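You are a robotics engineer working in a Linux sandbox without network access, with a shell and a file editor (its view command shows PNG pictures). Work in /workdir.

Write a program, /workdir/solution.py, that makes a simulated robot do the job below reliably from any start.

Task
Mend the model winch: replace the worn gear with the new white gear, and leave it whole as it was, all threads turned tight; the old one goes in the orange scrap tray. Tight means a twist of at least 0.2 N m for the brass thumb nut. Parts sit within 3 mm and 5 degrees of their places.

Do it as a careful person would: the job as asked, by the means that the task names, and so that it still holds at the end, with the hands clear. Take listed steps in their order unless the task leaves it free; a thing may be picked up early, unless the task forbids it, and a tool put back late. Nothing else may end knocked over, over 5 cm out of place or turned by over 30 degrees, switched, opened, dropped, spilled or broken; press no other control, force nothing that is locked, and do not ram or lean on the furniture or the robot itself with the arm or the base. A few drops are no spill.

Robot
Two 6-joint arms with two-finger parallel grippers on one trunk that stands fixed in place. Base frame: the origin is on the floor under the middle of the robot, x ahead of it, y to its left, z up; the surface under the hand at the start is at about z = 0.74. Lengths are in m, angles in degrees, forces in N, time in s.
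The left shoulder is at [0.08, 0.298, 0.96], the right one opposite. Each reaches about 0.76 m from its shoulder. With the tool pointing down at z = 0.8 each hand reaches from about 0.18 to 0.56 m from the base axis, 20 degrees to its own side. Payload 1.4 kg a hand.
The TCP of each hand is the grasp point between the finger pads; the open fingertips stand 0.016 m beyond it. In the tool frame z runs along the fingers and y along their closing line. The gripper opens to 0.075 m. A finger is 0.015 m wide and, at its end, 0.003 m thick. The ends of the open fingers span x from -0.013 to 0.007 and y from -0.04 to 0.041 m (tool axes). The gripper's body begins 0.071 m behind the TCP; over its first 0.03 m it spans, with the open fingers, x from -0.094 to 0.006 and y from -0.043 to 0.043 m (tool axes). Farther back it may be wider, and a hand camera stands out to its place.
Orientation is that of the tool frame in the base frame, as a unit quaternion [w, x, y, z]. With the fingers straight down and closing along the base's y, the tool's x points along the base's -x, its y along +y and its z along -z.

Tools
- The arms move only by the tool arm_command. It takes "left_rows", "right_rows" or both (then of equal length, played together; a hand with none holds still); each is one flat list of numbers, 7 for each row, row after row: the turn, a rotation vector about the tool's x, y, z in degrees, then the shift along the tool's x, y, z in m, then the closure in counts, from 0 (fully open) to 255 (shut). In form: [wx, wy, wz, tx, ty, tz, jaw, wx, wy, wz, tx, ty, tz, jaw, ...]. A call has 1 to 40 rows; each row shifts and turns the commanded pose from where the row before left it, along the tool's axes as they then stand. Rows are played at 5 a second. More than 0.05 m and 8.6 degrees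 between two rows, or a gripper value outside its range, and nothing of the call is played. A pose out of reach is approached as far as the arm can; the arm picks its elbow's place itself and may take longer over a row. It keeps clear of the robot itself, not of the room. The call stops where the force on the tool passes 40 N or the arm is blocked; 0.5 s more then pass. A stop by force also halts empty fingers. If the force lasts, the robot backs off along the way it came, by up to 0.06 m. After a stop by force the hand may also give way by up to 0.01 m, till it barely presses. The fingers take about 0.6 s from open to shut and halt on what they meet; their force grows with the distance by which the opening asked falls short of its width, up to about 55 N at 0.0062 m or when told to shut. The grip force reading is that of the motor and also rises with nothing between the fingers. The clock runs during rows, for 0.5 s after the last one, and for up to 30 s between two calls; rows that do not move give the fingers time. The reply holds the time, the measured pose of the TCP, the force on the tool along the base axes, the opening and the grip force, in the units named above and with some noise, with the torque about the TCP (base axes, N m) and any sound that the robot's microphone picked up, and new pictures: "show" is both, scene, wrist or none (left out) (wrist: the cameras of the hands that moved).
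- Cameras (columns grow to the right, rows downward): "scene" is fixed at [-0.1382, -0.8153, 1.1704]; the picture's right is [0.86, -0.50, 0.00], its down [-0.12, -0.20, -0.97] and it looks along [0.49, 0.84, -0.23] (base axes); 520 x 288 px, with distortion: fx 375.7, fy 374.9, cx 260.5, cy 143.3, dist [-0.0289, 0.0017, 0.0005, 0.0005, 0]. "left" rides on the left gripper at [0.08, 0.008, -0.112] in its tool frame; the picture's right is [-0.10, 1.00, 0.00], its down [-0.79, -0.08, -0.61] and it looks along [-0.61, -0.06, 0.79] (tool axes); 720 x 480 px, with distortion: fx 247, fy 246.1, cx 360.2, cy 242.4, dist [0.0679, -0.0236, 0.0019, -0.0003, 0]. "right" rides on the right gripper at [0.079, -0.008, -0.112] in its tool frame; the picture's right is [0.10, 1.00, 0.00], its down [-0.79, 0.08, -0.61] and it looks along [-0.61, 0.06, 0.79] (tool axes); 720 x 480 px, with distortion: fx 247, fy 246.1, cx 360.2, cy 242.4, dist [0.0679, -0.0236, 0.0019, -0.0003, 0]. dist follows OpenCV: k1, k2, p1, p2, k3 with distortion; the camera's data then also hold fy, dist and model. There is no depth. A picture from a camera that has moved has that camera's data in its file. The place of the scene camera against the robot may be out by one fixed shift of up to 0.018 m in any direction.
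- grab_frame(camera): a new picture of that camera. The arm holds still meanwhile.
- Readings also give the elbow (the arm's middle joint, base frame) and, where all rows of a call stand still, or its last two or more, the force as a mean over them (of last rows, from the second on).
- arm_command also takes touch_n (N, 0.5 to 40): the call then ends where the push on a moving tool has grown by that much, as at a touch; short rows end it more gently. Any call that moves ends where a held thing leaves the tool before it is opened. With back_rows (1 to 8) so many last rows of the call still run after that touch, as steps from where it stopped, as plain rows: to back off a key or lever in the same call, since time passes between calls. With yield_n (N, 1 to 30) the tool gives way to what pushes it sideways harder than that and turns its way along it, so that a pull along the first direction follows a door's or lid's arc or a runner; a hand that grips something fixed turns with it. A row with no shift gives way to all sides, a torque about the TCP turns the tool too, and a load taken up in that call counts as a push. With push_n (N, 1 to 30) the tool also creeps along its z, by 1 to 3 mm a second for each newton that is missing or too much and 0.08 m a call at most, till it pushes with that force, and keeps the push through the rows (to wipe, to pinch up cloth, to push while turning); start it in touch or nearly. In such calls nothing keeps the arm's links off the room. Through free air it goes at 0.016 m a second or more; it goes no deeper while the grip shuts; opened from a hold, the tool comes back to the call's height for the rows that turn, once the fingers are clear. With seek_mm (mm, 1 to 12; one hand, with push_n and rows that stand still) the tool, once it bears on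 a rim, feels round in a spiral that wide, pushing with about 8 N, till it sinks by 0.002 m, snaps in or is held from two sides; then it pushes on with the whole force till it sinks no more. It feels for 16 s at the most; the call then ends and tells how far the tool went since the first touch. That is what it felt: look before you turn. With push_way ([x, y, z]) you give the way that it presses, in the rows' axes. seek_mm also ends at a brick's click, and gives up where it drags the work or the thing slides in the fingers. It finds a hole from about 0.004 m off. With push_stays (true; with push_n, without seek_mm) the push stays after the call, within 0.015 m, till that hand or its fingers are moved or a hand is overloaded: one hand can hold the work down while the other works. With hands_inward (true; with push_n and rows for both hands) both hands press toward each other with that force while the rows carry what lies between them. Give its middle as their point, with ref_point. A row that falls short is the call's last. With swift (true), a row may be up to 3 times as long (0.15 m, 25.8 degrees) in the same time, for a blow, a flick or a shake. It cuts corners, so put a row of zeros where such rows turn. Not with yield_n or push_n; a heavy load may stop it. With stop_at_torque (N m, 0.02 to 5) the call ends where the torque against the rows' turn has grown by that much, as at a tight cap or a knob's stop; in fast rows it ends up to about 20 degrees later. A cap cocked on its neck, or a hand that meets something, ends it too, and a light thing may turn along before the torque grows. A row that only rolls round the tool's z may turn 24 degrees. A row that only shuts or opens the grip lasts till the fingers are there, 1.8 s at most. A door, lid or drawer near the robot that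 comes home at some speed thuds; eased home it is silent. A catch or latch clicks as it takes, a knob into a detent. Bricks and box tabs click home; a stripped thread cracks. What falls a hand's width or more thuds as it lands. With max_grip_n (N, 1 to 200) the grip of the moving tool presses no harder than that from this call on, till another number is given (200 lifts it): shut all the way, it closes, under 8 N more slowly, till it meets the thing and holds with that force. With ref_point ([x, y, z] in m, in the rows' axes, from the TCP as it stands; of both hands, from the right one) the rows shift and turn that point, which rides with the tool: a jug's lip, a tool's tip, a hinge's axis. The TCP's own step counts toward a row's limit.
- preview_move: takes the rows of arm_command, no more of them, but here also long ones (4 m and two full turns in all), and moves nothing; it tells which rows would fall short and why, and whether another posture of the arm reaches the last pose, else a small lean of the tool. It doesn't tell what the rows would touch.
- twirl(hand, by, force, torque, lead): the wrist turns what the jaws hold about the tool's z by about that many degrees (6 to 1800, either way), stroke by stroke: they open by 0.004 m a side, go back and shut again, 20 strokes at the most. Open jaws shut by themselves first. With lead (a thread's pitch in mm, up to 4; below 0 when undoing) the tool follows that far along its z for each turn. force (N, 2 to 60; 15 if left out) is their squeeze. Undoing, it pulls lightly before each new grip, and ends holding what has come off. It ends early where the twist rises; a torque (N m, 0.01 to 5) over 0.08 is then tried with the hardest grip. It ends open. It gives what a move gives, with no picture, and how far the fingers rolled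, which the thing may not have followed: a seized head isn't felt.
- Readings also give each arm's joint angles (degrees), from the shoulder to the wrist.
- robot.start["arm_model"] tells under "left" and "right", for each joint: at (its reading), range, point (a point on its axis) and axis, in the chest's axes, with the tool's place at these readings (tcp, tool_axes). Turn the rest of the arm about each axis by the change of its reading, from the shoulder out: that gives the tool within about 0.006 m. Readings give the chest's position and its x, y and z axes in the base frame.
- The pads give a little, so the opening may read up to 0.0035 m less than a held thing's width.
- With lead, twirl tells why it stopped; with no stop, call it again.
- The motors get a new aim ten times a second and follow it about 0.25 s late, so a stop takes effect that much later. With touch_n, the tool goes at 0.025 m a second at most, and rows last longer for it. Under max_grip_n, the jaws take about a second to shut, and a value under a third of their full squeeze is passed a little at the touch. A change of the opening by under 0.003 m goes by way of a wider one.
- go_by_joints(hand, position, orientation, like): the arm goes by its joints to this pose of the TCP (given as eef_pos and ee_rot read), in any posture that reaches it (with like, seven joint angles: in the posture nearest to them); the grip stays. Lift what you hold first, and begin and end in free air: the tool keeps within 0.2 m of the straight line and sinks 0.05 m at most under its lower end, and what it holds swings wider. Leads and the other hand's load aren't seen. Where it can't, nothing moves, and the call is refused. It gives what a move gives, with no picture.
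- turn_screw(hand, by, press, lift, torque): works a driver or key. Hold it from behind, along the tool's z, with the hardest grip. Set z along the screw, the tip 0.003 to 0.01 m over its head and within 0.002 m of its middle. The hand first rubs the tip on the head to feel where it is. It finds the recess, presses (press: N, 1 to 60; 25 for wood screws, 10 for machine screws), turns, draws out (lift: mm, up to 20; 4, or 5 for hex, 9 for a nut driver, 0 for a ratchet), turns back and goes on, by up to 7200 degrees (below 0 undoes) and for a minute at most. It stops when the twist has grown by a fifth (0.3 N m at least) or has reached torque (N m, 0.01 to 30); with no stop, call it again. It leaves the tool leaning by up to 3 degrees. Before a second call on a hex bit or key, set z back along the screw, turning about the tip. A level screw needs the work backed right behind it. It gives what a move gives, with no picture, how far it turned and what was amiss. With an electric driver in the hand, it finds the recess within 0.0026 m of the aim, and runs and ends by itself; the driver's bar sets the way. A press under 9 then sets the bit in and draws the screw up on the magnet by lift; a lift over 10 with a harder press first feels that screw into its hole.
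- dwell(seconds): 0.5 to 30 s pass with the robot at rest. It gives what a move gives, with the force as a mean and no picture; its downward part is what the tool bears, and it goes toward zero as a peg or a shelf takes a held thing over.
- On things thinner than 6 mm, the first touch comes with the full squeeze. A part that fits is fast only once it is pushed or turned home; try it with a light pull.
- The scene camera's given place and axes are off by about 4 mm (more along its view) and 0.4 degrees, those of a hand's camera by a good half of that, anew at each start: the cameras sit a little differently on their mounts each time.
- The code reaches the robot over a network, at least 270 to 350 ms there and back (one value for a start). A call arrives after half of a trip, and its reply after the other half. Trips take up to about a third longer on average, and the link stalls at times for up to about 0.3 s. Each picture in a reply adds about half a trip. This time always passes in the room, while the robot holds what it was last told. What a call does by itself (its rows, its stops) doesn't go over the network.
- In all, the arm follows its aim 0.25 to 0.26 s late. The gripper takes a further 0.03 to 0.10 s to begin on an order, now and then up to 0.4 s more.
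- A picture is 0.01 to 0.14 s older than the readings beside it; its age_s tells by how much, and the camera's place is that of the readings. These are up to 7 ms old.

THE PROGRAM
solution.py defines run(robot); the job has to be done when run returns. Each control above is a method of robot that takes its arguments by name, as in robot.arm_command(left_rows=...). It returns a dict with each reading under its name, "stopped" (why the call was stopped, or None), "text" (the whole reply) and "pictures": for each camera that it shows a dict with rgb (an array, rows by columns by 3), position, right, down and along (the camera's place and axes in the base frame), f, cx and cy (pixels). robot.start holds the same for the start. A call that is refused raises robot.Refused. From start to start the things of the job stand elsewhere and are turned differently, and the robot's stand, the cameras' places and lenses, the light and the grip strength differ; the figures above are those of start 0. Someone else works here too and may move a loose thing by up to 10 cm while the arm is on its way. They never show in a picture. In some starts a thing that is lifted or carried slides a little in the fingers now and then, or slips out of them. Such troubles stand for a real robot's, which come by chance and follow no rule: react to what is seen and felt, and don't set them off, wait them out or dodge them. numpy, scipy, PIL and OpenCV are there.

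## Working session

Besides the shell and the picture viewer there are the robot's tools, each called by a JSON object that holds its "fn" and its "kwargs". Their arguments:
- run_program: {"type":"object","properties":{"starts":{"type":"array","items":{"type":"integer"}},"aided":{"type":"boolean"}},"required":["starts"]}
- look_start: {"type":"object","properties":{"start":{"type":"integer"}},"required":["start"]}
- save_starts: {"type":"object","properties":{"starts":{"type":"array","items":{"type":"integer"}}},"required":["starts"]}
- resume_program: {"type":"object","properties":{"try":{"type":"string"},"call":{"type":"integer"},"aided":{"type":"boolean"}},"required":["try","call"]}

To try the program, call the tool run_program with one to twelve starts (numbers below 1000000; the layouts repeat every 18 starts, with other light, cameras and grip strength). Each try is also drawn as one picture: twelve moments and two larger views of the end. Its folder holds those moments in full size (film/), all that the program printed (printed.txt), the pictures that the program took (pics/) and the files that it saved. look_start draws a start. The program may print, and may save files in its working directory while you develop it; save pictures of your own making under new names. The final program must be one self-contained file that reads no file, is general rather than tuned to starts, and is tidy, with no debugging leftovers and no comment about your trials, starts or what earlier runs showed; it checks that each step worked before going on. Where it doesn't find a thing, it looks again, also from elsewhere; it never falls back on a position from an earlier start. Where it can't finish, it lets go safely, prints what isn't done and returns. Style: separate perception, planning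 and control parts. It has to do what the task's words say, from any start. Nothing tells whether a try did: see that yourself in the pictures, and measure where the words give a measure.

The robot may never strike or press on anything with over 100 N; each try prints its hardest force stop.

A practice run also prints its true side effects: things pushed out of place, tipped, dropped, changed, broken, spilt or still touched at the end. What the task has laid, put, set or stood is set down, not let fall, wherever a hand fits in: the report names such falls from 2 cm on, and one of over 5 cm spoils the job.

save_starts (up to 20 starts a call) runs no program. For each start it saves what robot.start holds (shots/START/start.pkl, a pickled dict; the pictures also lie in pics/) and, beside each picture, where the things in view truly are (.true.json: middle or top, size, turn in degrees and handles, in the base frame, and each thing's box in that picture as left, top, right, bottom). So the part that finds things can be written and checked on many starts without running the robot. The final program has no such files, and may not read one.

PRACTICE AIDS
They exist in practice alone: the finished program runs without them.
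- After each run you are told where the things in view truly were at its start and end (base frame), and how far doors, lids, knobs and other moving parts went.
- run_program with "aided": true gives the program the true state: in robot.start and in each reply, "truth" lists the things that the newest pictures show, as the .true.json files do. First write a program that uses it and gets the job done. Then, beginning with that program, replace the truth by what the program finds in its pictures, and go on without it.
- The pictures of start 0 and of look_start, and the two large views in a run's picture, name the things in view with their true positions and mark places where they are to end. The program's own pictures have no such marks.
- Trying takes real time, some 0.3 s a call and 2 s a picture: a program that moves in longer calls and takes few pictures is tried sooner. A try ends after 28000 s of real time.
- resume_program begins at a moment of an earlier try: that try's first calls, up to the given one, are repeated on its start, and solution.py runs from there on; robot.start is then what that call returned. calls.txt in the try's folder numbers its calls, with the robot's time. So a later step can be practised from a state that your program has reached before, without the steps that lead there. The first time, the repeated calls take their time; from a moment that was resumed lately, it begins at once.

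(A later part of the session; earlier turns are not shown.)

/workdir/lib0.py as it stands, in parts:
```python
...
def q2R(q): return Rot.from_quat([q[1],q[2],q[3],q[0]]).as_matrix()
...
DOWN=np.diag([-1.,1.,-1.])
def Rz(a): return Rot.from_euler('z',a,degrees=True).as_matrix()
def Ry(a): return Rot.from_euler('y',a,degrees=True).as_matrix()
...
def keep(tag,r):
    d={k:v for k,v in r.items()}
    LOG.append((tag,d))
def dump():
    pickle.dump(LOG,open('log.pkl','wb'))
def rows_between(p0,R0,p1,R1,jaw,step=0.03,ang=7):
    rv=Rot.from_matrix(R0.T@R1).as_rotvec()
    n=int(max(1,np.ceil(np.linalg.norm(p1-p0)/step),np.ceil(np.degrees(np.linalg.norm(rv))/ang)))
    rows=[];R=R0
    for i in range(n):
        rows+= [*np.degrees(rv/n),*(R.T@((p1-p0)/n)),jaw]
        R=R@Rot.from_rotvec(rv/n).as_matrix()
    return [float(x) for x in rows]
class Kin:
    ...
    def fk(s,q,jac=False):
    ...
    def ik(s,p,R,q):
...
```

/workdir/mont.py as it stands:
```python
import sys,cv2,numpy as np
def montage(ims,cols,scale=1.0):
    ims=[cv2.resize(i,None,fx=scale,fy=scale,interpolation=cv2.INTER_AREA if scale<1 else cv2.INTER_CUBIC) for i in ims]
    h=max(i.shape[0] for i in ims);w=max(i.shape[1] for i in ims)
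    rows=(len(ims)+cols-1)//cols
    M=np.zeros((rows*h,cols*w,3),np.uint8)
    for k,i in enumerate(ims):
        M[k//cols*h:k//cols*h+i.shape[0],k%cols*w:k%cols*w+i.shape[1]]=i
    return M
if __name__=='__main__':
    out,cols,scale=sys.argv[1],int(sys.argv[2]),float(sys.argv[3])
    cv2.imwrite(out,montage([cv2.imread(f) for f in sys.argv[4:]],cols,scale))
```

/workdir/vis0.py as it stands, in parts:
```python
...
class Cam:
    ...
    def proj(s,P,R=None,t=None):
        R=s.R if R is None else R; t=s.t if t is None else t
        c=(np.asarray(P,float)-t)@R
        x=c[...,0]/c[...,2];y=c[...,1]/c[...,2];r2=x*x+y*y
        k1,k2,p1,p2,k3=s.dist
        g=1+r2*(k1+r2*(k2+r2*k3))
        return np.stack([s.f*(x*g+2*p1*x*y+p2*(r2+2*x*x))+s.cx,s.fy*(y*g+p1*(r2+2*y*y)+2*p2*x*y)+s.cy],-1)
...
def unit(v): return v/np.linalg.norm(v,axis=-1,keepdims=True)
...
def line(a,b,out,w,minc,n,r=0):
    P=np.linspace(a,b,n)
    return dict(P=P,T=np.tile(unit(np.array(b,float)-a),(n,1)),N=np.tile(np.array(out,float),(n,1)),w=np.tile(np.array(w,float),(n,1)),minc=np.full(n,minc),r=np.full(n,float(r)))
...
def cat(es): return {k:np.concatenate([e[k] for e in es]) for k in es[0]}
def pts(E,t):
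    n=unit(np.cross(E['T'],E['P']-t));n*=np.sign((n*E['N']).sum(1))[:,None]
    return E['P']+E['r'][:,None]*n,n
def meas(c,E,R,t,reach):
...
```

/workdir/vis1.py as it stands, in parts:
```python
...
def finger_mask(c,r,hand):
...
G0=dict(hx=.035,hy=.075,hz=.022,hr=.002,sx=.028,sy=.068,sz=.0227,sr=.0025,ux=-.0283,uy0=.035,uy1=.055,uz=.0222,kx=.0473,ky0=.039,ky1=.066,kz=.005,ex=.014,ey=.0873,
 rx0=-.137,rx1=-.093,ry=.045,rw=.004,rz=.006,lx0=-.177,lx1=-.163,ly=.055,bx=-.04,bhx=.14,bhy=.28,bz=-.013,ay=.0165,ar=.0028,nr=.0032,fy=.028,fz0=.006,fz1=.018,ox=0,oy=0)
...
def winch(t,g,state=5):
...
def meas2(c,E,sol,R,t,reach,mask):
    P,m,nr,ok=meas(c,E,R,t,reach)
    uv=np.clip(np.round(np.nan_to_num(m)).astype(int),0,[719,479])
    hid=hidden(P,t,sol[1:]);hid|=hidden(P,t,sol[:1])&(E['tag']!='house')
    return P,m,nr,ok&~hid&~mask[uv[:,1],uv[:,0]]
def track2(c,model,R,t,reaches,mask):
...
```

View /workdir/v/004_start8.png

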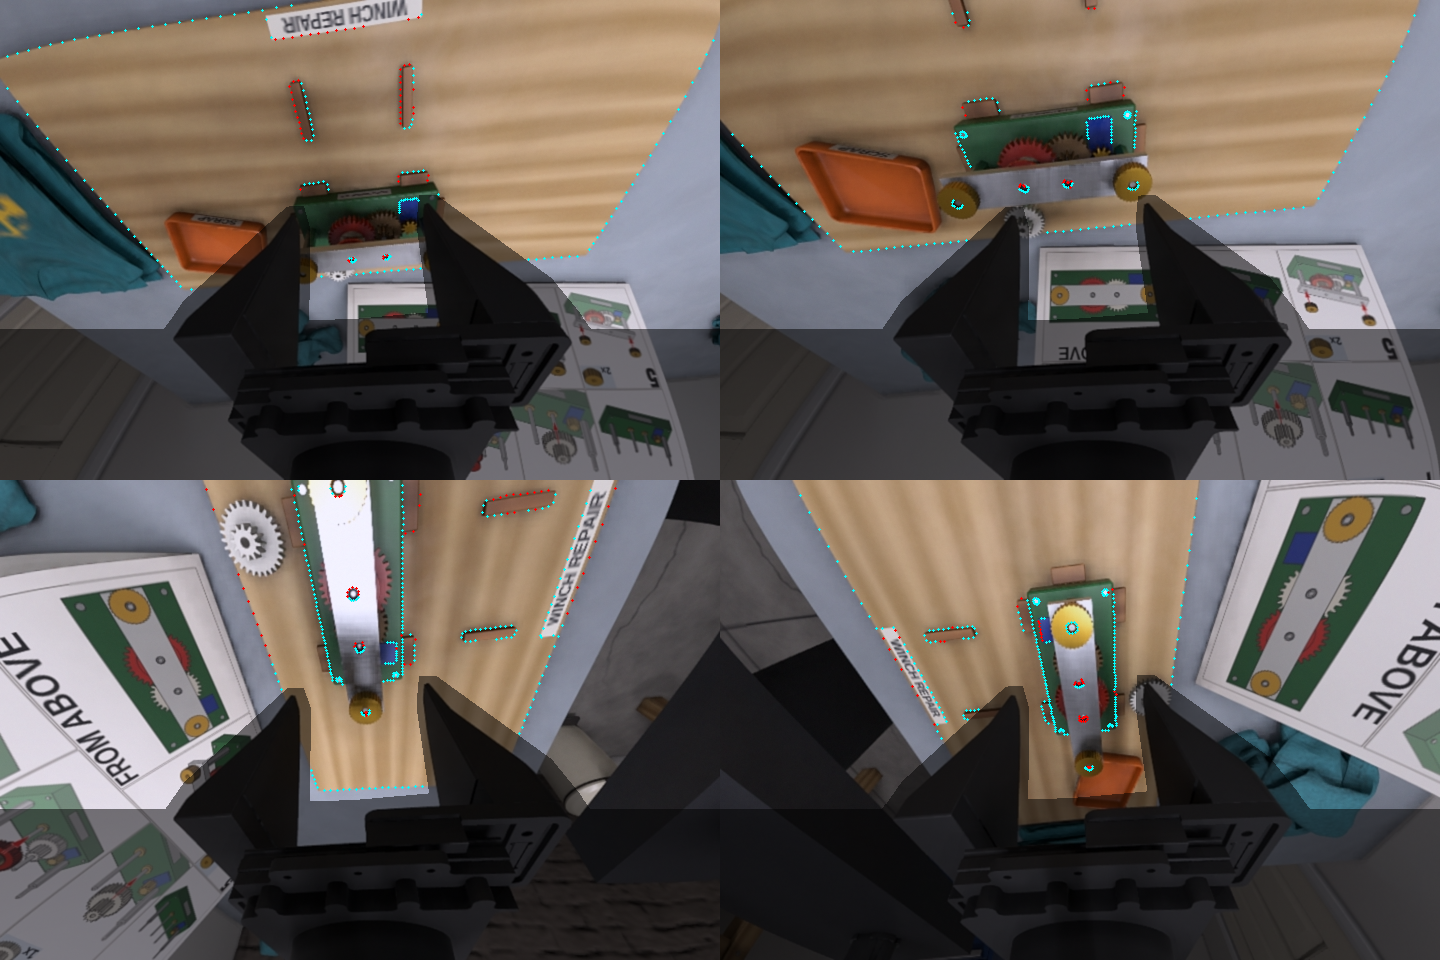

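```bash
cd /workdir; cat > ba1.py <<'E'
from vis1 import *
import sys
views=[]
for ri,run in enumerate(('004_start8','004_start11')):
    L=pickle.load(open(f'runs/{run}/log.pkl','rb'));po=pickle.load(open(f'poses{run}.pkl','rb'))
    for k,((tag,r),(R,t)) in enumerate(zip(L,po)):
        if 4<=k<=15: continue
        c=Cam(r['pictures']['left']);views.append([ri,c,finger_mask(c,r,'left'),R,t])
keys=[k for k in G0 if k not in ('bhx','bhy','bx','ex','ey','fy','fz0','fz1','hr')]
g=dict(G0);intr=np.zeros((2,5));FREE=int(sys.argv[1])
def setin(c,x):
    c.f=247*(1+x[0]);c.fy=246.1*(1+x[0]);c.cx=360.2+x[1]*100;c.cy=242.4+x[2]*100;c.dist=np.array([0.0679+x[3],-0.0236+x[4],0.0019,-0.0003,0])
for it in range(5):
    H=np.zeros((len(keys)+10,)*2);b=np.zeros(len(keys)+10);al=[];tg=[]
    for v in views:
        ri,c,mask,R,t=v;setin(c,intr[ri])
        R,t,I=track2(c,lambda t:winch(t,g),R,t,[2],mask);v[3:]=R,t
        E,sol=winch(t,g);P,m,nr,ok=meas2(c,E,sol,R,t,2,mask)
        def res(P,R,t): return ((c.proj(P[ok],R,t)-m[ok])*nr[ok]).sum(1)
        e=res(P,R,t);w=1/(1+(e/.4)**2);al+=list(e);tg+=list(E['tag'][ok])
        Jp=np.array([(res(P,Rot.from_rotvec(d[:3]).as_matrix()@R,t+d[3:])-e)/1e-6 for d in np.eye(6)*1e-6]).T
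        Jg=np.zeros((len(e),len(b)))
        for i,k in enumerate(keys):
            E2,_=winch(t,{**g,k:g[k]+1e-7})
            if len(E2['P'])==len(P): Jg[:,i]=(res(pts(E2,t)[0],R,t)-e)/1e-7
        if FREE:
            for i in range(5):
                setin(c,intr[ri]+np.eye(5)[i]*1e-6);Jg[:,len(keys)+5*ri+i]=(res(P,R,t)-e)/1e-6
            setin(c,intr[ri])
        sw=np.sqrt(w);Jp*=sw[:,None];Jg*=sw[:,None];e=e*sw
        Q=np.linalg.qr(Jp)[0];Jg-=Q@(Q.T@Jg);e=e-Q@(Q.T@e)
        H+=Jg.T@Jg;b+=Jg.T@e
    H+=np.diag([1e5]*len(keys)+[10]*10)
    dx=-np.linalg.solve(H,b)
    for i,k in enumerate(keys): g[k]+=dx[i]
    intr+=dx[len(keys):].reshape(2,5)
al=np.array(al);tg=np.array(tg)
print(np.median(np.abs(al)),{k:(round(float(np.median(np.abs(al[tg==k]))),2),int((tg==k).sum())) for k in map(str,set(tg))})
print({k:round(float(g[k])*1e3,2) for k in keys});print(intr)
pickle.dump(g,open('g%d.pkl'%FREE,'wb'))
E
python3 ba1.py 0 & python3 ba1.py 1 > o1.txt; wait; cat o1.txt
```

```text
0.14388492703436773 {'rail': (0.26, 1502), 'label': (0.12, 518), 'block': (0.26, 850), 'house': (0.16, 1470), 'board': (0.1, 3832), 'nut': (0.31, 752), 'screw': (0.14, 937), 'hole': (0.16, 1174), 'blue': (0.1, 981)}
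{'hx': 35.18, 'hy': 75.0, 'hz': 22.07, 'sx': 28.04, 'sy': 68.3, 'sz': 22.76, 'sr': 2.47, 'ux': -29.08, 'uy0': 35.05, 'uy1': 55.19, 'uz': 23.17, 'kx': 47.74, 'ky0': 38.64, 'ky1': 67.91, 'kz': 4.43, 'rx0': -137.68, 'rx1': -92.77, 'ry': 45.31, 'rw': 4.5, 'rz': 5.33, 'lx0': -177.0, 'lx1': -163.82, 'ly': 55.34, 'bz': -11.05, 'ay': 16.58, 'ar': 3.31, 'nr': 3.33, 'ox': -0.24, 'oy': -0.13}
[[0. 0. 0. 0. 0.]
 [0. 0. 0. 0. 0.]]
0.12862592935562528 {'rail': (0.24, 1499), 'block': (0.23, 850), 'label': (0.14, 519), 'nut': (0.22, 769), 'blue': (0.1, 981), 'screw': (0.12, 932), 'hole': (0.16, 1172), 'board': (0.08, 3836), 'house': (0.16, 1468)}
{'hx': 35.14, 'hy': 75.0, 'hz': 22.11, 'sx': 28.09, 'sy': 68.27, 'sz': 22.84, 'sr': 2.47, 'ux': -29.11, 'uy0': 35.01, 'uy1': 55.14, 'uz': 23.27, 'kx': 47.77, 'ky0': 38.66, 'ky1': 67.97, 'kz': 4.34, 'rx0': -137.69, 'rx1': -92.85, 'ry': 45.32, 'rw': 4.51, 'rz': 5.3, 'lx0': -177.0, 'lx1': -163.86, 'ly': 55.31, 'bz': -12.01, 'ay': 16.54, 'ar': 3.31, 'nr': 3.28, 'ox': -0.31, 'oy': -0.22}
[[-0.0057 -0.0051 -0.021  -0.0014  0.0005]
 [-0.0051 -0.0037 -0.0195 -0.0003  0.0001]]
```

```bash
cd /workdir; cat > an2.py <<'E'
from lib0 import *
for run,n in (('003_start0',-1),('004_start8',None),('004_start11',30)):
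    L=pickle.load(open(f'runs/{run}/log.pkl','rb'))
    K=Kin(L[0][1]['arm_model']['left'])
    D=[];T=[]
    for k,(tag,r) in enumerate(L[1:n]):
        q=np.radians(np.array(r['left_joint angles'])[K.IDX])
        p,R=r['cmd']
        qc=K.ik(p,R,q)
        J=K.fk(q,True)[2]
        D.append(qc-q);T.append(J.T@np.r_[r.get('left_mean force',r['left_ft_force']),r['left_ft_torque']])
    D=np.array(D);T=np.array(T)
    print(run,'err std deg',np.degrees(D.std(0)),'mean',np.degrees(D.mean(0)))
    for j in range(6):
        a=np.polyfit(D[:,j],T[:,j],1);print('  ',j,a.round(2),np.corrcoef(D[:,j],T[:,j])[0,1].round(2),T[:,j].std().round(3))
print(list(r.keys()))
E
python3 an2.py
```

```text
003_start0 err std deg [0.1391 0.3707 0.3299 0.232  0.0483 0.1905] mean [-0.0358 -0.0936  0.0418  0.0142  0.164   0.0129]
   0 [-13.45  -0.01] -0.17 0.197
   1 [4.65 0.01] 0.12 0.256
   2 [-34.92   0.09] -0.44 0.454
   3 [29.69  0.05] 0.37 0.324
   4 [ 5.43 -0.02] 0.05 0.09
   5 [-3.87  0.  ] -0.35 0.037
004_start8 err std deg [0.2041 0.676  1.0358 0.7991 0.1538 0.2944] mean [-0.0162  0.0593 -0.3504  0.2529 -0.246  -0.0236]
   0 [ 9.47 -0.04] 0.15 0.232
   1 [ 3.22 -0.01] 0.14 0.278
   2 [-4.43 -0.07] -0.17 0.464
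   3 [ 5.98 -0.06] 0.22 0.38
   4 [1.11 0.02] 0.03 0.092
   5 [ 0.7  -0.01] 0.08 0.045
004_start11 err std deg [0.1658 0.4124 0.255  0.2837 0.0543 0.2039] mean [ 0.0379  0.1257 -0.1791  0.2449  0.4625 -0.0518]
   0 [ 3.35 -0.04] 0.05 0.193
   1 [8.46 0.01] 0.27 0.226
   2 [-51.72  -0.09] -0.58 0.396
   3 [29.56 -0.08] 0.55 0.268
   4 [-34.44   0.31] -0.34 0.095
   5 [ 3.03 -0.02] 0.21 0.051
['stopped', 'text', 'time_s', 'left_eef_pos', 'left_ee_rot', 'left_ft_force', 'left_ft_torque', 'left_finger_gap', 'left_grip_force', 'left_joint angles', 'left_elbow', 'right_eef_pos', 'right_ee_rot', 'right_ft_force', 'right_ft_torque', 'right_finger_gap', 'right_grip_force', 'right_joint angles', 'right_elbow', "left joints allow a turn about the tool's z of", 'chest position', 'chest axes', 'truth', 'pictures', 'cmd']
```

```bash
cd /workdir; cat lib0.py > solution.py; cat >> solution.py <<'E'
def run(robot):
    r=robot.start; keep('start',r)
    P={h:np.array(r[h+'_eef_pos']) for h in ('left','right')};RR={h:DOWN for h in P}
    def go(p1,R1,tag,jaw=0,h='left',extra=0,**k):
        p1=np.array(p1,float)
        rows=rows_between(P[h],RR[h],p1,R1,jaw)+[0,0,0,0,0,0,jaw]*extra
        r=robot.arm_command(**{h+'_rows':rows},**k)
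        P[h],RR[h]=p1,R1
        r['cmd']=(p1,R1)
        keep(tag,r)
        x=[l for l in r['text'].split('\n') if not l.startswith(('left_','right_','chest','time_s','left joints','right joints'))]
        if x: print(tag,x)
        return r
    go([0.33,0.09,0.90],DOWN,'side')
    go([0.33,-0.06,0.86],Rz(70)@Ry(-25)@DOWN,'side',h='right',show='both')
    r=robot.grab_frame(camera='right');keep('sidepic',r)
    go([0.33,0.02,0.88],DOWN,'side',jaw=170,extra=3)
    r=robot.grab_frame(camera='right');keep('sidepic',r)
    go([0.33,0.2,0.88],DOWN,'side',jaw=255)
    go([0.2,-0.35,1.0],DOWN,'park',h='right')
    go([0.40,0.25,0.80],DOWN,'above',jaw=255)
    go([0.40,0.25,0.78],DOWN,'above',jaw=255,extra=3)
    for z in list(np.arange(0.776,0.745,-0.004))+list(np.arange(0.75,0.785,0.004)):
        go([0.40,0.25,z],DOWN,'press',jaw=255,extra=3)
    go([0.40,0.25,0.79],DOWN,'above',jaw=255,extra=3)
    go([0.40,0.25,0.74],DOWN,'touch',jaw=255,touch_n=4)
    for i in range(2): go(P['left'],DOWN,'after',jaw=255,extra=3)
    go(P['left']+[0,0,.03],DOWN,'up',jaw=255,extra=3)
    go(P['left']+[0,0,-.025],DOWN,'down',jaw=255,extra=3)
    go(P['left'],DOWN,'push',jaw=255,extra=10,push_n=5)
    for i in range(2): go(P['left'],DOWN,'after',jaw=255,extra=3)
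    go(P['left']+[0,0,.07],DOWN,'up',jaw=255,extra=3)
    for i in range(6): go(P['left'],DOWN,'still',jaw=255,extra=i%2*3)
    for ax in (0,1):
        d=np.zeros(3);d[ax]=0.0005
        for sg,n in ((1,12),(-1,12)):
            for i in range(n): go(P['left']+sg*d,DOWN,'ax%d'%ax,jaw=255)
    dump()
E
```

```text
(no output)
```

{"fn": "run_program", "kwargs": {"starts": [8]}}

```text
start 8: the program ran to its end; ended at 126 s after 90 calls; force stops 0; side effects: none; picture: runs/005_start8/film.png
truly, at the start (base frame, m): white gear middle [0.505, 0.039, 0.765], turned 19.0 degrees; winch drum middle [0.43, 0.068, 0.798], turned -90.0 degrees; bearing bar middle [0.43, 0.085, 0.823], turned -90.0 degrees; brass thumb nut middle [0.43, 0.147, 0.834], turned -90.0 degrees; brass thumb nut middle [0.43, 0.023, 0.834], turned -90.0 degrees; worn gear middle [0.43, 0.101, 0.789], turned -90.0 degrees; orange scrap tray top [0.449, -0.093, 0.757], turned -107.0 degrees; winch housing middle [0.43, 0.085, 0.796], turned -90.0 degrees; winch repair board middle [0.39, 0.085, 0.75], turned -90.0 degrees; orange scrap tray middle [0.449, -0.093, 0.763], turned -107.0 degrees; winch leaflet middle [0.678, 0.241, 0.873], turned -96.0 degrees; folded club t-shirt middle [0.39, -0.313, 0.771], turned -89.0 degrees; folded club t-shirt middle [0.398, -0.308, 0.75], turned -91.0 degrees
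truly, at the end (base frame, m): white gear middle [0.505, 0.039, 0.765], turned 18.0 degrees; winch drum middle [0.43, 0.068, 0.798], turned -90.0 degrees; bearing bar middle [0.43, 0.085, 0.823], turned -90.0 degrees; brass thumb nut middle [0.43, 0.147, 0.834], turned -90.0 degrees; brass thumb nut middle [0.43, 0.023, 0.834], turned -90.0 degrees; worn gear middle [0.43, 0.101, 0.789], turned -90.0 degrees; orange scrap tray top [0.449, -0.093, 0.757], turned -107.0 degrees; winch housing middle [0.43, 0.085, 0.796], turned -90.0 degrees; winch repair board middle [0.39, 0.085, 0.75], turned -90.0 degrees; winch leaflet middle [0.678, 0.241, 0.873], turned -96.0 degrees; folded club t-shirt middle [0.39, -0.313, 0.771], turned -89.0 degrees; folded club t-shirt middle [0.398, -0.308, 0.75], turned -91.0 degrees; orange scrap tray middle [0.449, -0.093, 0.763], turned -107.0 degrees
side ['left hand out of reach, approached as far as the arm can: row 3 (row 3: the arm would meet the other arm; short by 0.017 m and 0.0 degrees)']
touch ["stopped in row 2 (left hand): the force on the tool changed by as much as was asked; the commanded pose now lies on the row's line, as far along as the tool got"]
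```

```bash
cd /workdir; cat > an3.py <<'E'
from vis0 import *
L=pickle.load(open('runs/005_start8/log.pkl','rb'))
ims=[];last=None
for k,(tag,r) in enumerate(L[1:]):
    if tag=='sidepic' or (tag=='side' and 'right' in r['pictures']): ims.append(r['pictures']['right']['rgb'][::-1,::-1,::-1])
    if tag in('side','sidepic','park'): continue
    p=np.array(r['left_eef_pos'])
    if tag.startswith('ax'):
        print(np.round((p-last)*1e3,1).tolist(),end=' ' if k%6 else '\n')
    else: print(tag,np.round(r['cmd'][0][2]*1e3),np.round((p-[.4,.25,0])*1e3,1),r.get('left_mean force',r['left_ft_force']),r['left_ft_torque'],r['time_s'])
    last=p
cv2.imwrite('v/m1.png',montage(ims,2))
E
python3 an3.py
```

```text
above 800.0 [ -0.5  16.2 805.4] [-2.4, 0.2, 0.2] [0.06, 0.01, 0.02] 15.2
above 780.0 [  2.6  16.5 786.8] [0.12, -0.11, 0.49] [0.01, -0.01, 0.02] 16.9
press 776.0 [  1.7  16.8 783.4] [-0.04, -0.02, 0.4] [0.05, 0.03, 0.03] 18.6
press 772.0 [  2.1  16.9 778.6] [-0.21, 0.03, 0.74] [0.03, 0.02, -0.01] 20.3
press 768.0 [  2.3  17.1 776.3] [-0.04, 0.11, 0.53] [-0.01, -0.01, 0.0] 21.9
press 764.0 [  1.6  18.3 771.9] [0.27, -0.02, 0.89] [0.01, 0.01, 0.01] 23.6
press 760.0 [  1.8  17.4 769.2] [-0.69, 0.28, 1.93] [-0.03, 0.02, -0.02] 25.4
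press 756.0 [  1.8  17.7 769. ] [-0.17, -0.03, 3.9] [0.03, 0.0, -0.04] 27.1
press 752.0 [  1.9  17.8 768.8] [-1.46, 0.1, 5.77] [0.04, 0.03, 0.03] 28.8
press 748.0 [  1.5  18.3 768.6] [-1.12, -0.23, 8.31] [0.04, 0.0, 0.06] 30.4
press 750.0 [  1.5  18.3 768.6] [-0.85, -0.03, 6.97] [0.0, 0.01, 0.02] 32.1
press 754.0 [  1.4  17.9 768.8] [0.72, -0.04, 4.29] [0.03, 0.02, 0.02] 33.8
press 758.0 [  1.7  17.5 769.1] [-0.35, -0.07, 1.78] [0.03, 0.0, 0.03] 35.5
press 762.0 [  1.6  17.4 769.2] [1.15, 0.21, 0.72] [0.02, 0.01, -0.01] 37.2
press 766.0 [  0.6  17.7 769.6] [-0.01, -0.12, -0.54] [0.02, 0.0, -0.01] 38.9
press 770.0 [ -0.8  18.2 772.7] [0.21, -0.22, -0.56] [0.03, 0.0, 0.0] 40.6
press 774.0 [ -0.8  18.6 776.6] [-0.02, -0.12, -0.67] [0.03, -0.01, 0.02] 42.3
press 778.0 [ -0.6  18.3 780. ] [-0.43, -0.17, -0.88] [0.01, -0.04, -0.01] 44.0
press 782.0 [ -0.6  18.4 784.3] [-0.06, -0.23, -0.77] [0.02, -0.03, 0.03] 45.6
above 790.0 [ -1.1  18.3 792.7] [0.22, -0.5, -0.44] [0.01, -0.04, -0.01] 47.3
touch 740.0 [ -1.3  17.8 769.1] [-2.2, -0.7, 0.9] [0.0, -0.04, 0.0] 49.8
after 740.0 [ -1.1  17.6 769.2] [0.84, 0.15, 1.18] [0.0, 0.03, 0.01] 51.5
after 740.0 [ -1.1  17.6 769.2] [0.86, 0.66, 0.88] [0.0, 0.06, 0.03] 53.2
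up 770.0 [ -2.3  17.6 794.6] [-0.57, 0.23, -0.52] [0.01, -0.03, 0.02] 55.0
down 745.0 [  1.9  17.4 775. ] [-0.2, -0.16, 0.41] [0.03, 0.02, -0.02] 56.7
push 745.0 [  1.7  17.6 769. ] [-0.5, 0.29, 4.6] [0.01, 0.02, -0.01] 59.8
after 745.0 [  1.7  17.6 769. ] [-0.57, 0.25, 5.76] [0.0, 0.02, 0.0] 61.6
after 745.0 [  1.7  17.6 769. ] [-0.37, -0.06, 5.74] [-0.03, -0.01, -0.03] 63.3
up 815.0 [ -0.2  17.4 823.9] [-0.19, 0.17, -0.32] [-0.01, -0.02, -0.01] 65.4
still 815.0 [ -0.2  17.4 824. ] [0.15, 0.07, -0.39] [0.01, -0.02, 0.02] 66.4
still 815.0 [ -0.1  17.4 824. ] [-0.25, 0.17, -0.62] [-0.01, -0.04, 0.0] 68.1
still 815.0 [ -0.1  17.3 824. ] [-0.05, 0.56, -0.23] [0.02, 0.03, 0.0] 69.2
still 815.0 [ -0.1  17.3 824.1] [0.1, 0.14, -0.16] [-0.03, 0.01, 0.01] 70.9
still 815.0 [  0.   17.3 824.1] [-0.17, -0.14, -0.44] [0.0, -0.03, 0.02] 71.9
still 815.0 [  0.   17.3 824.2] [-0.04, 0.01, -0.34] [0.02, 0.0, 0.04] 73.6
[0.0, 0.0, 0.0]
[0.6, -0.2, 1.5] [0.2, 0.1, 0.1] [0.1, 0.0, 0.0] [0.0, 0.0, 0.0] [1.7, 0.1, 1.6] [0.1, -0.1, 0.0]
[0.9, 0.0, 0.8] [1.3, -0.3, 0.9] [0.3, 0.0, 0.1] [0.3, -0.1, 0.5] [1.3, -0.7, 0.2] [-0.1, 0.6, 0.5]
[0.0, 0.0, -0.1] [-0.1, 0.4, -0.1] [-0.1, 0.0, 0.0] [-1.8, 0.1, -1.0] [-0.1, 0.0, -0.1] [-1.8, -0.5, -1.2]
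[-0.2, 0.2, -0.2] [-2.4, 0.5, -1.6] [-0.1, -0.3, 0.0] [-0.2, 0.1, 0.9] [-0.1, 0.0, -0.1] [-0.1, 0.0, 0.0]
[0.0, 0.0, 0.0] [0.0, 0.0, 0.0] [-0.4, 0.7, 0.1] [-0.1, 0.0, 0.0] [0.3, 1.2, -0.2] [-0.1, 0.0, 0.0]
[-0.3, 1.3, 0.3] [0.3, 0.4, -0.2] [0.0, 0.5, 0.2] [0.2, 0.4, -0.2] [0.0, 0.0, 0.1] [0.0, 0.0, 0.0]
[-0.2, 0.0, 0.4] [0.0, -0.6, 0.2] [0.0, -1.4, 0.1] [0.0, 0.7, 0.0] [0.0, 0.0, 0.0] [0.0, 0.0, 0.0]
[0.0, -0.2, 0.0] [0.2, -0.7, 0.1] [0.0, 0.0, 0.0] [-0.1, -0.8, 0.2] [0.0, 0.0, 0.0] 
```

View /workdir/v/m1.png

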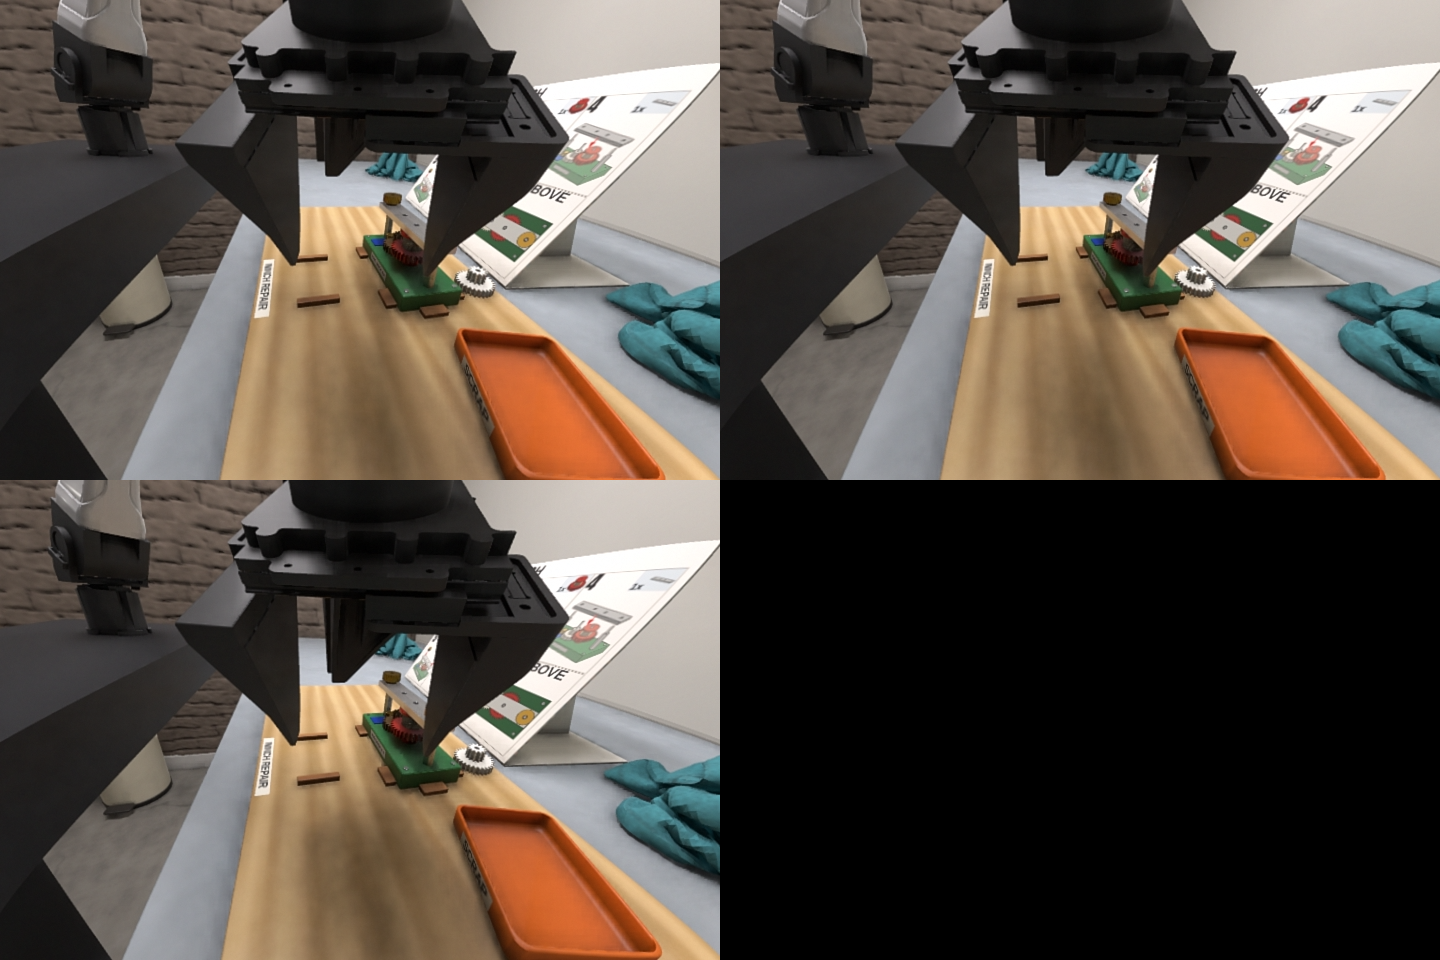

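```bash
cd /workdir; cat > fing.py <<'E'
from vis1 import *
# silhouette lines of one finger (y measured outward from the pad), tool frame
def lines(g,v):
    es=[]
    for sg in (-1,1):
        def L(a,b,out,n):
            a=np.array(a)+[0,g,0];b=np.array(b)+[0,g,0];o=np.array(out,float)
            for p in (a,b,o): p[1]*=sg
            es.append(line(a,b,o,DARK,.3,n))
        L((.007,v[0],.013),(.007,v[1],-.008),(0,1,0),10)
        L((.007,v[2],-.016),(.007,v[3],-.045),(0,1,0),10)
        L((v[4],0,.012),(v[5],0,-.004),(-1,-.3,.5),8)
        L((v[6],0,-.010),(v[7],0,-.035),(-1,-.3,.5),8)
        L((v[8],.0008,.016),(v[8],.002,.016),(.5,0,1),3)
    return cat(es)
v=np.array([.003,.007,.010,.024,-.003,-.014,-.02,-.04,.007])
data=[]
for s in range(18):
    d=pickle.load(open(f'shots/{s}/start.pkl','rb'))
    for h in ('left','right'):
        c=Cam(d['pictures'][h]);R=q2R(d[h+'_ee_rot']);p=np.array(d[h+'_eef_pos'])
        data.append([c,h,R.T@c.R,R.T@(c.t-p),np.zeros(3),d[h+'_finger_gap']/2])
for h in ('left','right'):
    t=np.mean([d[3] for d in data if d[1]==h],0);R=Rot.from_matrix([d[2] for d in data if d[1]==h]).mean()
    print(h,t*1e3,R.as_rotvec())
    for d in data:
        if d[1]==h:d[2]=R.as_matrix();d[3]=t
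for reach in (9,7,5,3,2,2):
    M=[meas(c,lines(g,v),R,t+o,reach) for c,h,R,t,o,g in data]
    def res(x):
        e=[]
        for i,((c,h,R,t,o,g),(P,m,nr,ok)) in enumerate(zip(data,M)):
            P=lines(g,x[:9])['P'] if i==0 or True else P
            e.append(((c.proj(P[ok],R,t+x[9+3*i:12+3*i])-m[ok])*nr[ok]).sum(1))
        O=x[9:].reshape(-1,3)
        return np.r_[np.concatenate(e),x[9:]/.01,O.mean(0)*1e5]
    n=sum(m[3].sum() for m in M);S=np.zeros((n+len(data)*3+3,9+3*len(data)),bool);S[:,:9]=1;k=0
    for i,m in enumerate(M): S[k:k+m[3].sum(),9+3*i:12+3*i]=1;k+=m[3].sum()
    S[n:n+3*len(data),9:]=np.eye(3*len(data));S[-3:]=1
    x=np.r_[v,np.concatenate([d[4] for d in data])]
    for it in range(3):
        e=res(x);w=1/np.sqrt(1+(e/max(.3,reach/5))**2);w[n:]=1
        J=np.zeros(S.shape)
        for j in range(9): J[:,j]=(res(x+np.eye(len(x))[j]*1e-6)-e)/1e-6
        for j in range(3):
            dx=np.zeros(len(x));dx[9+j::3]=1e-6;de=(res(x+dx)-e)/1e-6
            J[:,9+j::3]=de[:,None]*S[:,9+j::3];J[-3:,9+j::3]/=len(data)
        x=x-np.linalg.lstsq(J*w[:,None],e*w,rcond=None)[0]
    v=x[:9]
    for i,d in enumerate(data): d[4]=x[9+3*i:12+3*i]
    print(np.median(np.abs(e[:n])).round(2),v*1e3)
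O=np.array([d[4] for d in data])*1e3
print(O.std(0),O[::2].mean(0),O[1::2].mean(0));print(O[[0,1,16,17,22,23]])
ims=[]
for i in (0,17):
    c,h,R,t,o,g=data[i];im=cv2.resize(c.rgb[180:340,200:520,::-1],None,fx=4,fy=4,interpolation=cv2.INTER_CUBIC)
    for p in c.proj(lines(g,v)['P'],R,t+o): cv2.circle(im,tuple(np.round((p-[200,180]+.5)*4-.5).astype(int)),2,(255,0,255),-1)
    ims.append(im)
cv2.imwrite('v/m1.png',montage(ims,1,.8))
E
time python3 fing.py
```

```text
left [  79.4477    7.8581 -111.8287] [-0.4962 -0.5478  1.6015]
right [  79.5211   -7.7719 -111.8639] [-0.5336 -0.4843  1.4155]
0.52 [  2.3731   6.1565   8.4603  20.4485  -7.8902 -21.2183 -24.9901 -41.3269   5.8413]
0.5 [  2.4085   6.1429   8.5236  20.6539  -8.8256 -21.2983 -24.5819 -41.2996   5.9609]
0.49 [  2.4039   6.1345   8.5174  20.662   -8.6523 -21.2454 -24.667  -41.3959   5.9437]
0.5 [  2.396    6.1      8.5395  20.6794  -8.4188 -21.1609 -24.9389 -41.6768   5.9214]
0.44 [  2.3058   5.9679   8.5335  20.6618  -8.6558 -21.6258 -25.3806 -42.0956   5.9204]
0.17 [  2.0266   5.7718   8.2079  20.3634  -9.9746 -22.8685 -26.0687 -42.769    5.9695]
[4.5343 2.8574 7.8633] [-0.3266  0.1902  1.1943] [ 0.327  -0.1746 -1.1943]
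[[ 0.1051  1.6928 -1.6163]
 [-3.2612  0.8873  4.0257]
 [-2.0357  0.1207  3.7795]
 [-1.4301  0.0949  1.957 ]
 [-1.3819  1.4954  2.6259]
 [-4.0548 -0.2237  3.2964]]
real	0m4.452s
user	0m6.522s
sys	0m0.142s
```

View /workdir/v/m1.png

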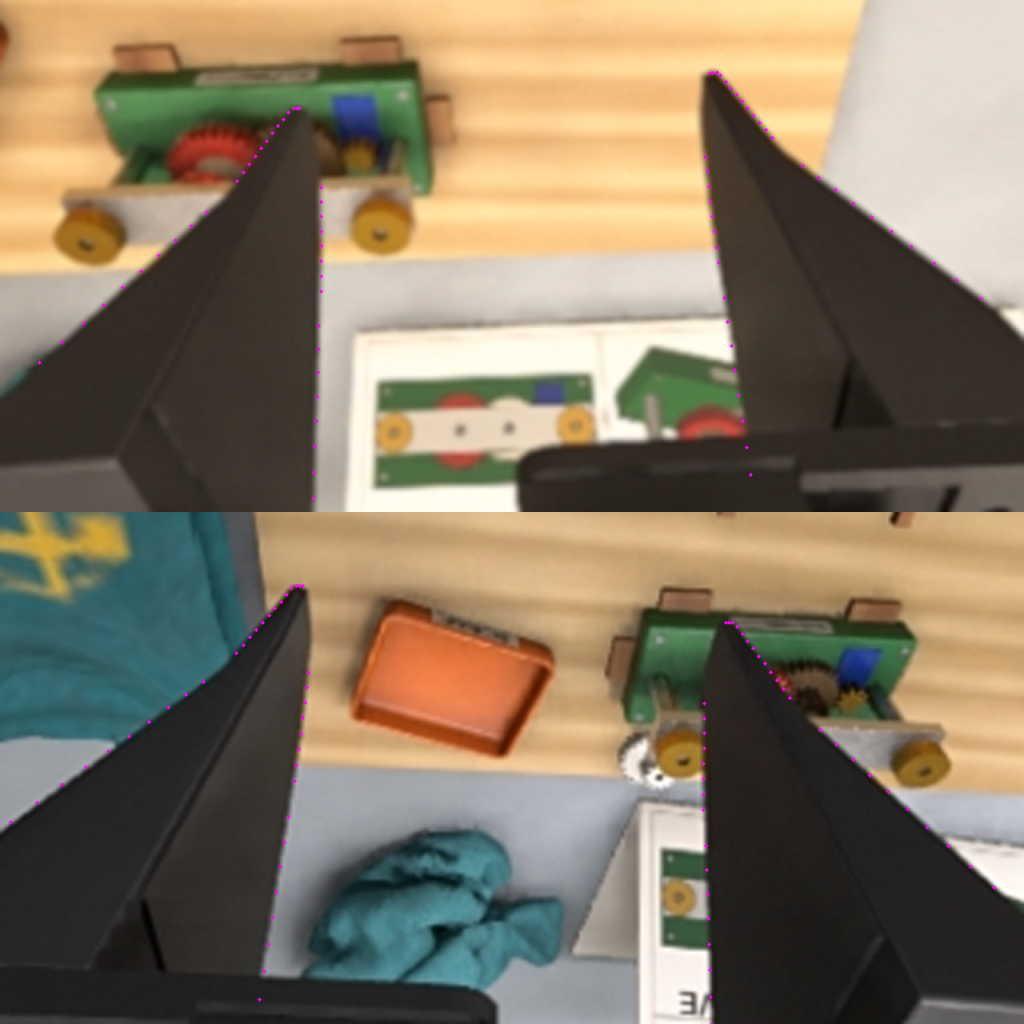

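{"fn": "save_starts", "kwargs": {"starts": [18,19,20,21,22,23,24,25,26,27,28,29,30,31,32,33,34,35,36,37]}}

```text
shots/18: start.pkl, pics/000_scene.true.json, pics/000_right.true.json, pics/000_left.true.json
shots/19: start.pkl, pics/000_scene.true.json, pics/000_right.true.json, pics/000_left.true.json
shots/20: start.pkl, pics/000_scene.true.json, pics/000_right.true.json, pics/000_left.true.json
shots/21: start.pkl, pics/000_scene.true.json, pics/000_right.true.json, pics/000_left.true.json
shots/22: start.pkl, pics/000_scene.true.json, pics/000_right.true.json, pics/000_left.true.json
shots/23: start.pkl, pics/000_scene.true.json, pics/000_right.true.json, pics/000_left.true.json
shots/24: start.pkl, pics/000_scene.true.json, pics/000_right.true.json, pics/000_left.true.json
shots/25: start.pkl, pics/000_scene.true.json, pics/000_right.true.json, pics/000_left.true.json
shots/26: start.pkl, pics/000_scene.true.json, pics/000_right.true.json, pics/000_left.true.json
shots/27: start.pkl, pics/000_scene.true.json, pics/000_right.true.json, pics/000_left.true.json
shots/28: start.pkl, pics/000_scene.true.json, pics/000_right.true.json, pics/000_left.true.json
shots/29: start.pkl, pics/000_scene.true.json, pics/000_right.true.json, pics/000_left.true.json
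shots/30: start.pkl, pics/000_scene.true.json, pics/000_right.true.json, pics/000_left.true.json
shots/31: start.pkl, pics/000_scene.true.json, pics/000_right.true.json, pics/000_left.true.json
shots/32: start.pkl, pics/000_scene.true.json, pics/000_right.true.json, pics/000_left.true.json
shots/33: start.pkl, pics/000_scene.true.json, pics/000_right.true.json, pics/000_left.true.json
shots/34: start.pkl, pics/000_scene.true.json, pics/000_right.true.json, pics/000_left.true.json
shots/35: start.pkl, pics/000_scene.true.json, pics/000_right.true.json, pics/000_left.true.json
shots/36: start.pkl, pics/000_scene.true.json, pics/000_right.true.json, pics/000_left.true.json
shots/37: start.pkl, pics/000_scene.true.json, pics/000_right.true.json, pics/000_left.true.json
```

{"fn": "save_starts", "kwargs": {"starts": [38,39,40,41,42,43,44,45,46,47,48,49,50,51,52,53]}}

```text
shots/38: start.pkl, pics/000_scene.true.json, pics/000_right.true.json, pics/000_left.true.json
shots/39: start.pkl, pics/000_scene.true.json, pics/000_right.true.json, pics/000_left.true.json
shots/40: start.pkl, pics/000_scene.true.json, pics/000_right.true.json, pics/000_left.true.json
shots/41: start.pkl, pics/000_scene.true.json, pics/000_right.true.json, pics/000_left.true.json
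shots/42: start.pkl, pics/000_scene.true.json, pics/000_right.true.json, pics/000_left.true.json
shots/43: start.pkl, pics/000_scene.true.json, pics/000_right.true.json, pics/000_left.true.json
shots/44: start.pkl, pics/000_scene.true.json, pics/000_right.true.json, pics/000_left.true.json
shots/45: start.pkl, pics/000_scene.true.json, pics/000_right.true.json, pics/000_left.true.json
shots/46: start.pkl, pics/000_scene.true.json, pics/000_right.true.json, pics/000_left.true.json
shots/47: start.pkl, pics/000_scene.true.json, pics/000_right.true.json, pics/000_left.true.json
shots/48: start.pkl, pics/000_scene.true.json, pics/000_right.true.json, pics/000_left.true.json
shots/49: start.pkl, pics/000_scene.true.json, pics/000_right.true.json, pics/000_left.true.json
shots/50: start.pkl, pics/000_scene.true.json, pics/000_right.true.json, pics/000_left.true.json
shots/51: start.pkl, pics/000_scene.true.json, pics/000_right.true.json, pics/000_left.true.json
shots/52: start.pkl, pics/000_scene.true.json, pics/000_right.true.json, pics/000_left.true.json
shots/53: start.pkl, pics/000_scene.true.json, pics/000_right.true.json, pics/000_left.true.json
```

```bash
cd /workdir; cat > fing.py <<'E'
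from vis1 import *
def lines(g,v):
    es=[]
    for sg in (-1,1):
        def L(a,b,out,n):
            a=np.array(a)+[0,g,0];b=np.array(b)+[0,g,0];o=np.array(out,float)
            for p in (a,b,o): p[1]*=sg
            es.append(line(a,b,o,DARK,.3,n))
        L((.007,v[0],.013),(.007,v[1],-.008),(0,1,0),10)
        L((.007,v[2],-.016),(.007,v[3],-.045),(0,1,0),10)
        L((v[4],0,.010),(v[5],0,-.012),(-1,-.3,.5),8)
        L((.002,v[6],.016),(-.004,v[7],.016),(0,-1,.5),4)
        L((v[8],.0006,.016),(v[8],.0016,.016),(.5,0,1),4)
    return cat(es)
v=np.array([2.03,5.77,8.2,20.4,-11.6,-27.5,0,0,6])*1e-3
data=[]
MOUNT={'left':([.07945,.00785,-.11185],[-0.4962,-0.5478,1.6015]),'right':([.0795,-.0078,-.11185],[-0.5336,-0.4843,1.4155])}
for s in range(54):
    d=pickle.load(open(f'shots/{s}/start.pkl','rb'))
    for h in ('left','right'):
        c=Cam(d['pictures'][h]);t=np.array(MOUNT[h][0]);R=Rot.from_rotvec(MOUNT[h][1]).as_matrix();g=d[h+'_finger_gap']/2
        if c.f!=247 or c.cx!=360.2: print('lens',s,h,c.f,c.cx,c.cy)
        E=lines(g,v);uv=c.proj(E['P'],R,t);tg=unit(c.proj(E['P']+1e-4*E['T'],R,t)-uv);nr=np.c_[-tg[:,1],tg[:,0]]
        nr*=np.sign((nr*(c.proj(E['P']+1e-4*pts(E,t)[1],R,t)-uv)).sum(1))[:,None]
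        a=np.arange(-.009,.0091,.001);O=np.stack(np.meshgrid(a,a,a),-1).reshape(-1,3)
        U=c.proj(E['P'][None]-O[:,None],R,t)
        lg=np.log(c.rgb.mean(2)+12)
        def at(U): U=np.round(U).astype(int);return lg[U[...,1],U[...,0]]
        sc=np.clip(at(U+1.5*nr)-at(U-1.5*nr),0,.5).sum(1)
        data.append([c,h,R,t,O[sc.argmax()],g])
for reach in (3,2,2,2):
    H=np.zeros((9,9));b=np.zeros(9);med=[];dO=[]
    for d in data:
        c,h,R,t,o,g=d
        P,m,nr,ok=meas(c,lines(g,v),R,t+o,reach)
        f=lambda o,P=P:((c.proj(P[ok],R,t+o)-m[ok])*nr[ok]).sum(1)
        o=d[4]=least_squares(f,o,loss='cauchy',f_scale=.4,x_scale=1e-3).x
        e=f(o);w=1/np.sqrt(1+(e/.4)**2);med.append((np.median(np.abs(e)),ok.sum()))
        Jo=np.array([(f(o+x)-e)/1e-6 for x in np.eye(3)*1e-6]).T*w[:,None]
        Jv=np.array([(f(o,lines(g,v+x)['P'])-e)/1e-6 for x in np.eye(9)*1e-6]).T*w[:,None]
        S=np.linalg.lstsq(Jo,Jv,rcond=None)[0];dO.append(-S);Jv-=Jo@S
        H+=Jv.T@Jv;b+=Jv.T@(e*w)
    O=np.array([d[4] for d in data]);A=np.mean(dO,0)
    dv=-np.linalg.solve(H+1e10*A.T@A+1e4*np.eye(9),b+1e10*A.T@O.mean(0));v=v+dv
    for d,S in zip(data,dO): d[4]=d[4]+S@dv
    print(np.median(med,0),np.max(med,0),np.min(med,0),v*1e3)
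O=np.array([d[4] for d in data])*1e3
print('std',O.std(0),'meanL',O[::2].mean(0),'meanR',O[1::2].mean(0),'max',np.abs(O).max(0));print(O[[0,1,16,17,22,23]])
print(np.linalg.eigh(np.cov(O.T)))
E
time python3 fing.py
```

```text
[ 0.1659 67.    ] [ 0.4664 72.    ] [ 0.0863 58.    ] [  2.5213   6.2666   8.6423  20.7993 -10.3976 -25.8943   0.1712   0.1785   6.0847]
[ 0.1471 67.    ] [ 0.2931 72.    ] [ 0.0682 56.    ] [  2.5376   6.2762   8.636   20.7859 -10.419  -25.9011   0.1089   0.112    6.0015]
[ 0.1427 67.    ] [ 0.2484 72.    ] [ 0.0637 56.    ] [  2.5447   6.2798   8.6354  20.7845 -10.4176 -25.9021   0.0784   0.0766   5.9621]
[ 0.1395 67.    ] [ 0.2383 72.    ] [ 0.0754 56.    ] [  2.5469   6.2808   8.6355  20.7839 -10.419  -25.8963   0.0623   0.059    5.9433]
std [1.8313 1.3963 2.4456] meanL [ 0.0768  0.1345 -0.1427] meanR [-0.0756  0.2714  0.1439] max [4.6603 3.7798 5.8548]
[[ 1.0559  1.853  -3.3061]
 [-2.3819  0.9061  2.5869]
 [-1.0128  0.3224  1.8932]
 [-0.6341  0.1612  0.6997]
 [-0.4913  1.6608  1.1642]
 [-3.2965 -0.2231  2.0747]]
EighResult(eigenvalues=array([1.639 , 2.0672, 7.6836]), eigenvectors=array([[ 0.722 ,  0.4521, -0.5238],
       [ 0.5072, -0.8607, -0.0437],
       [ 0.4706,  0.2341,  0.8507]]))
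real	0m7.780s
user	0m7.197s
sys	0m0.482s
```

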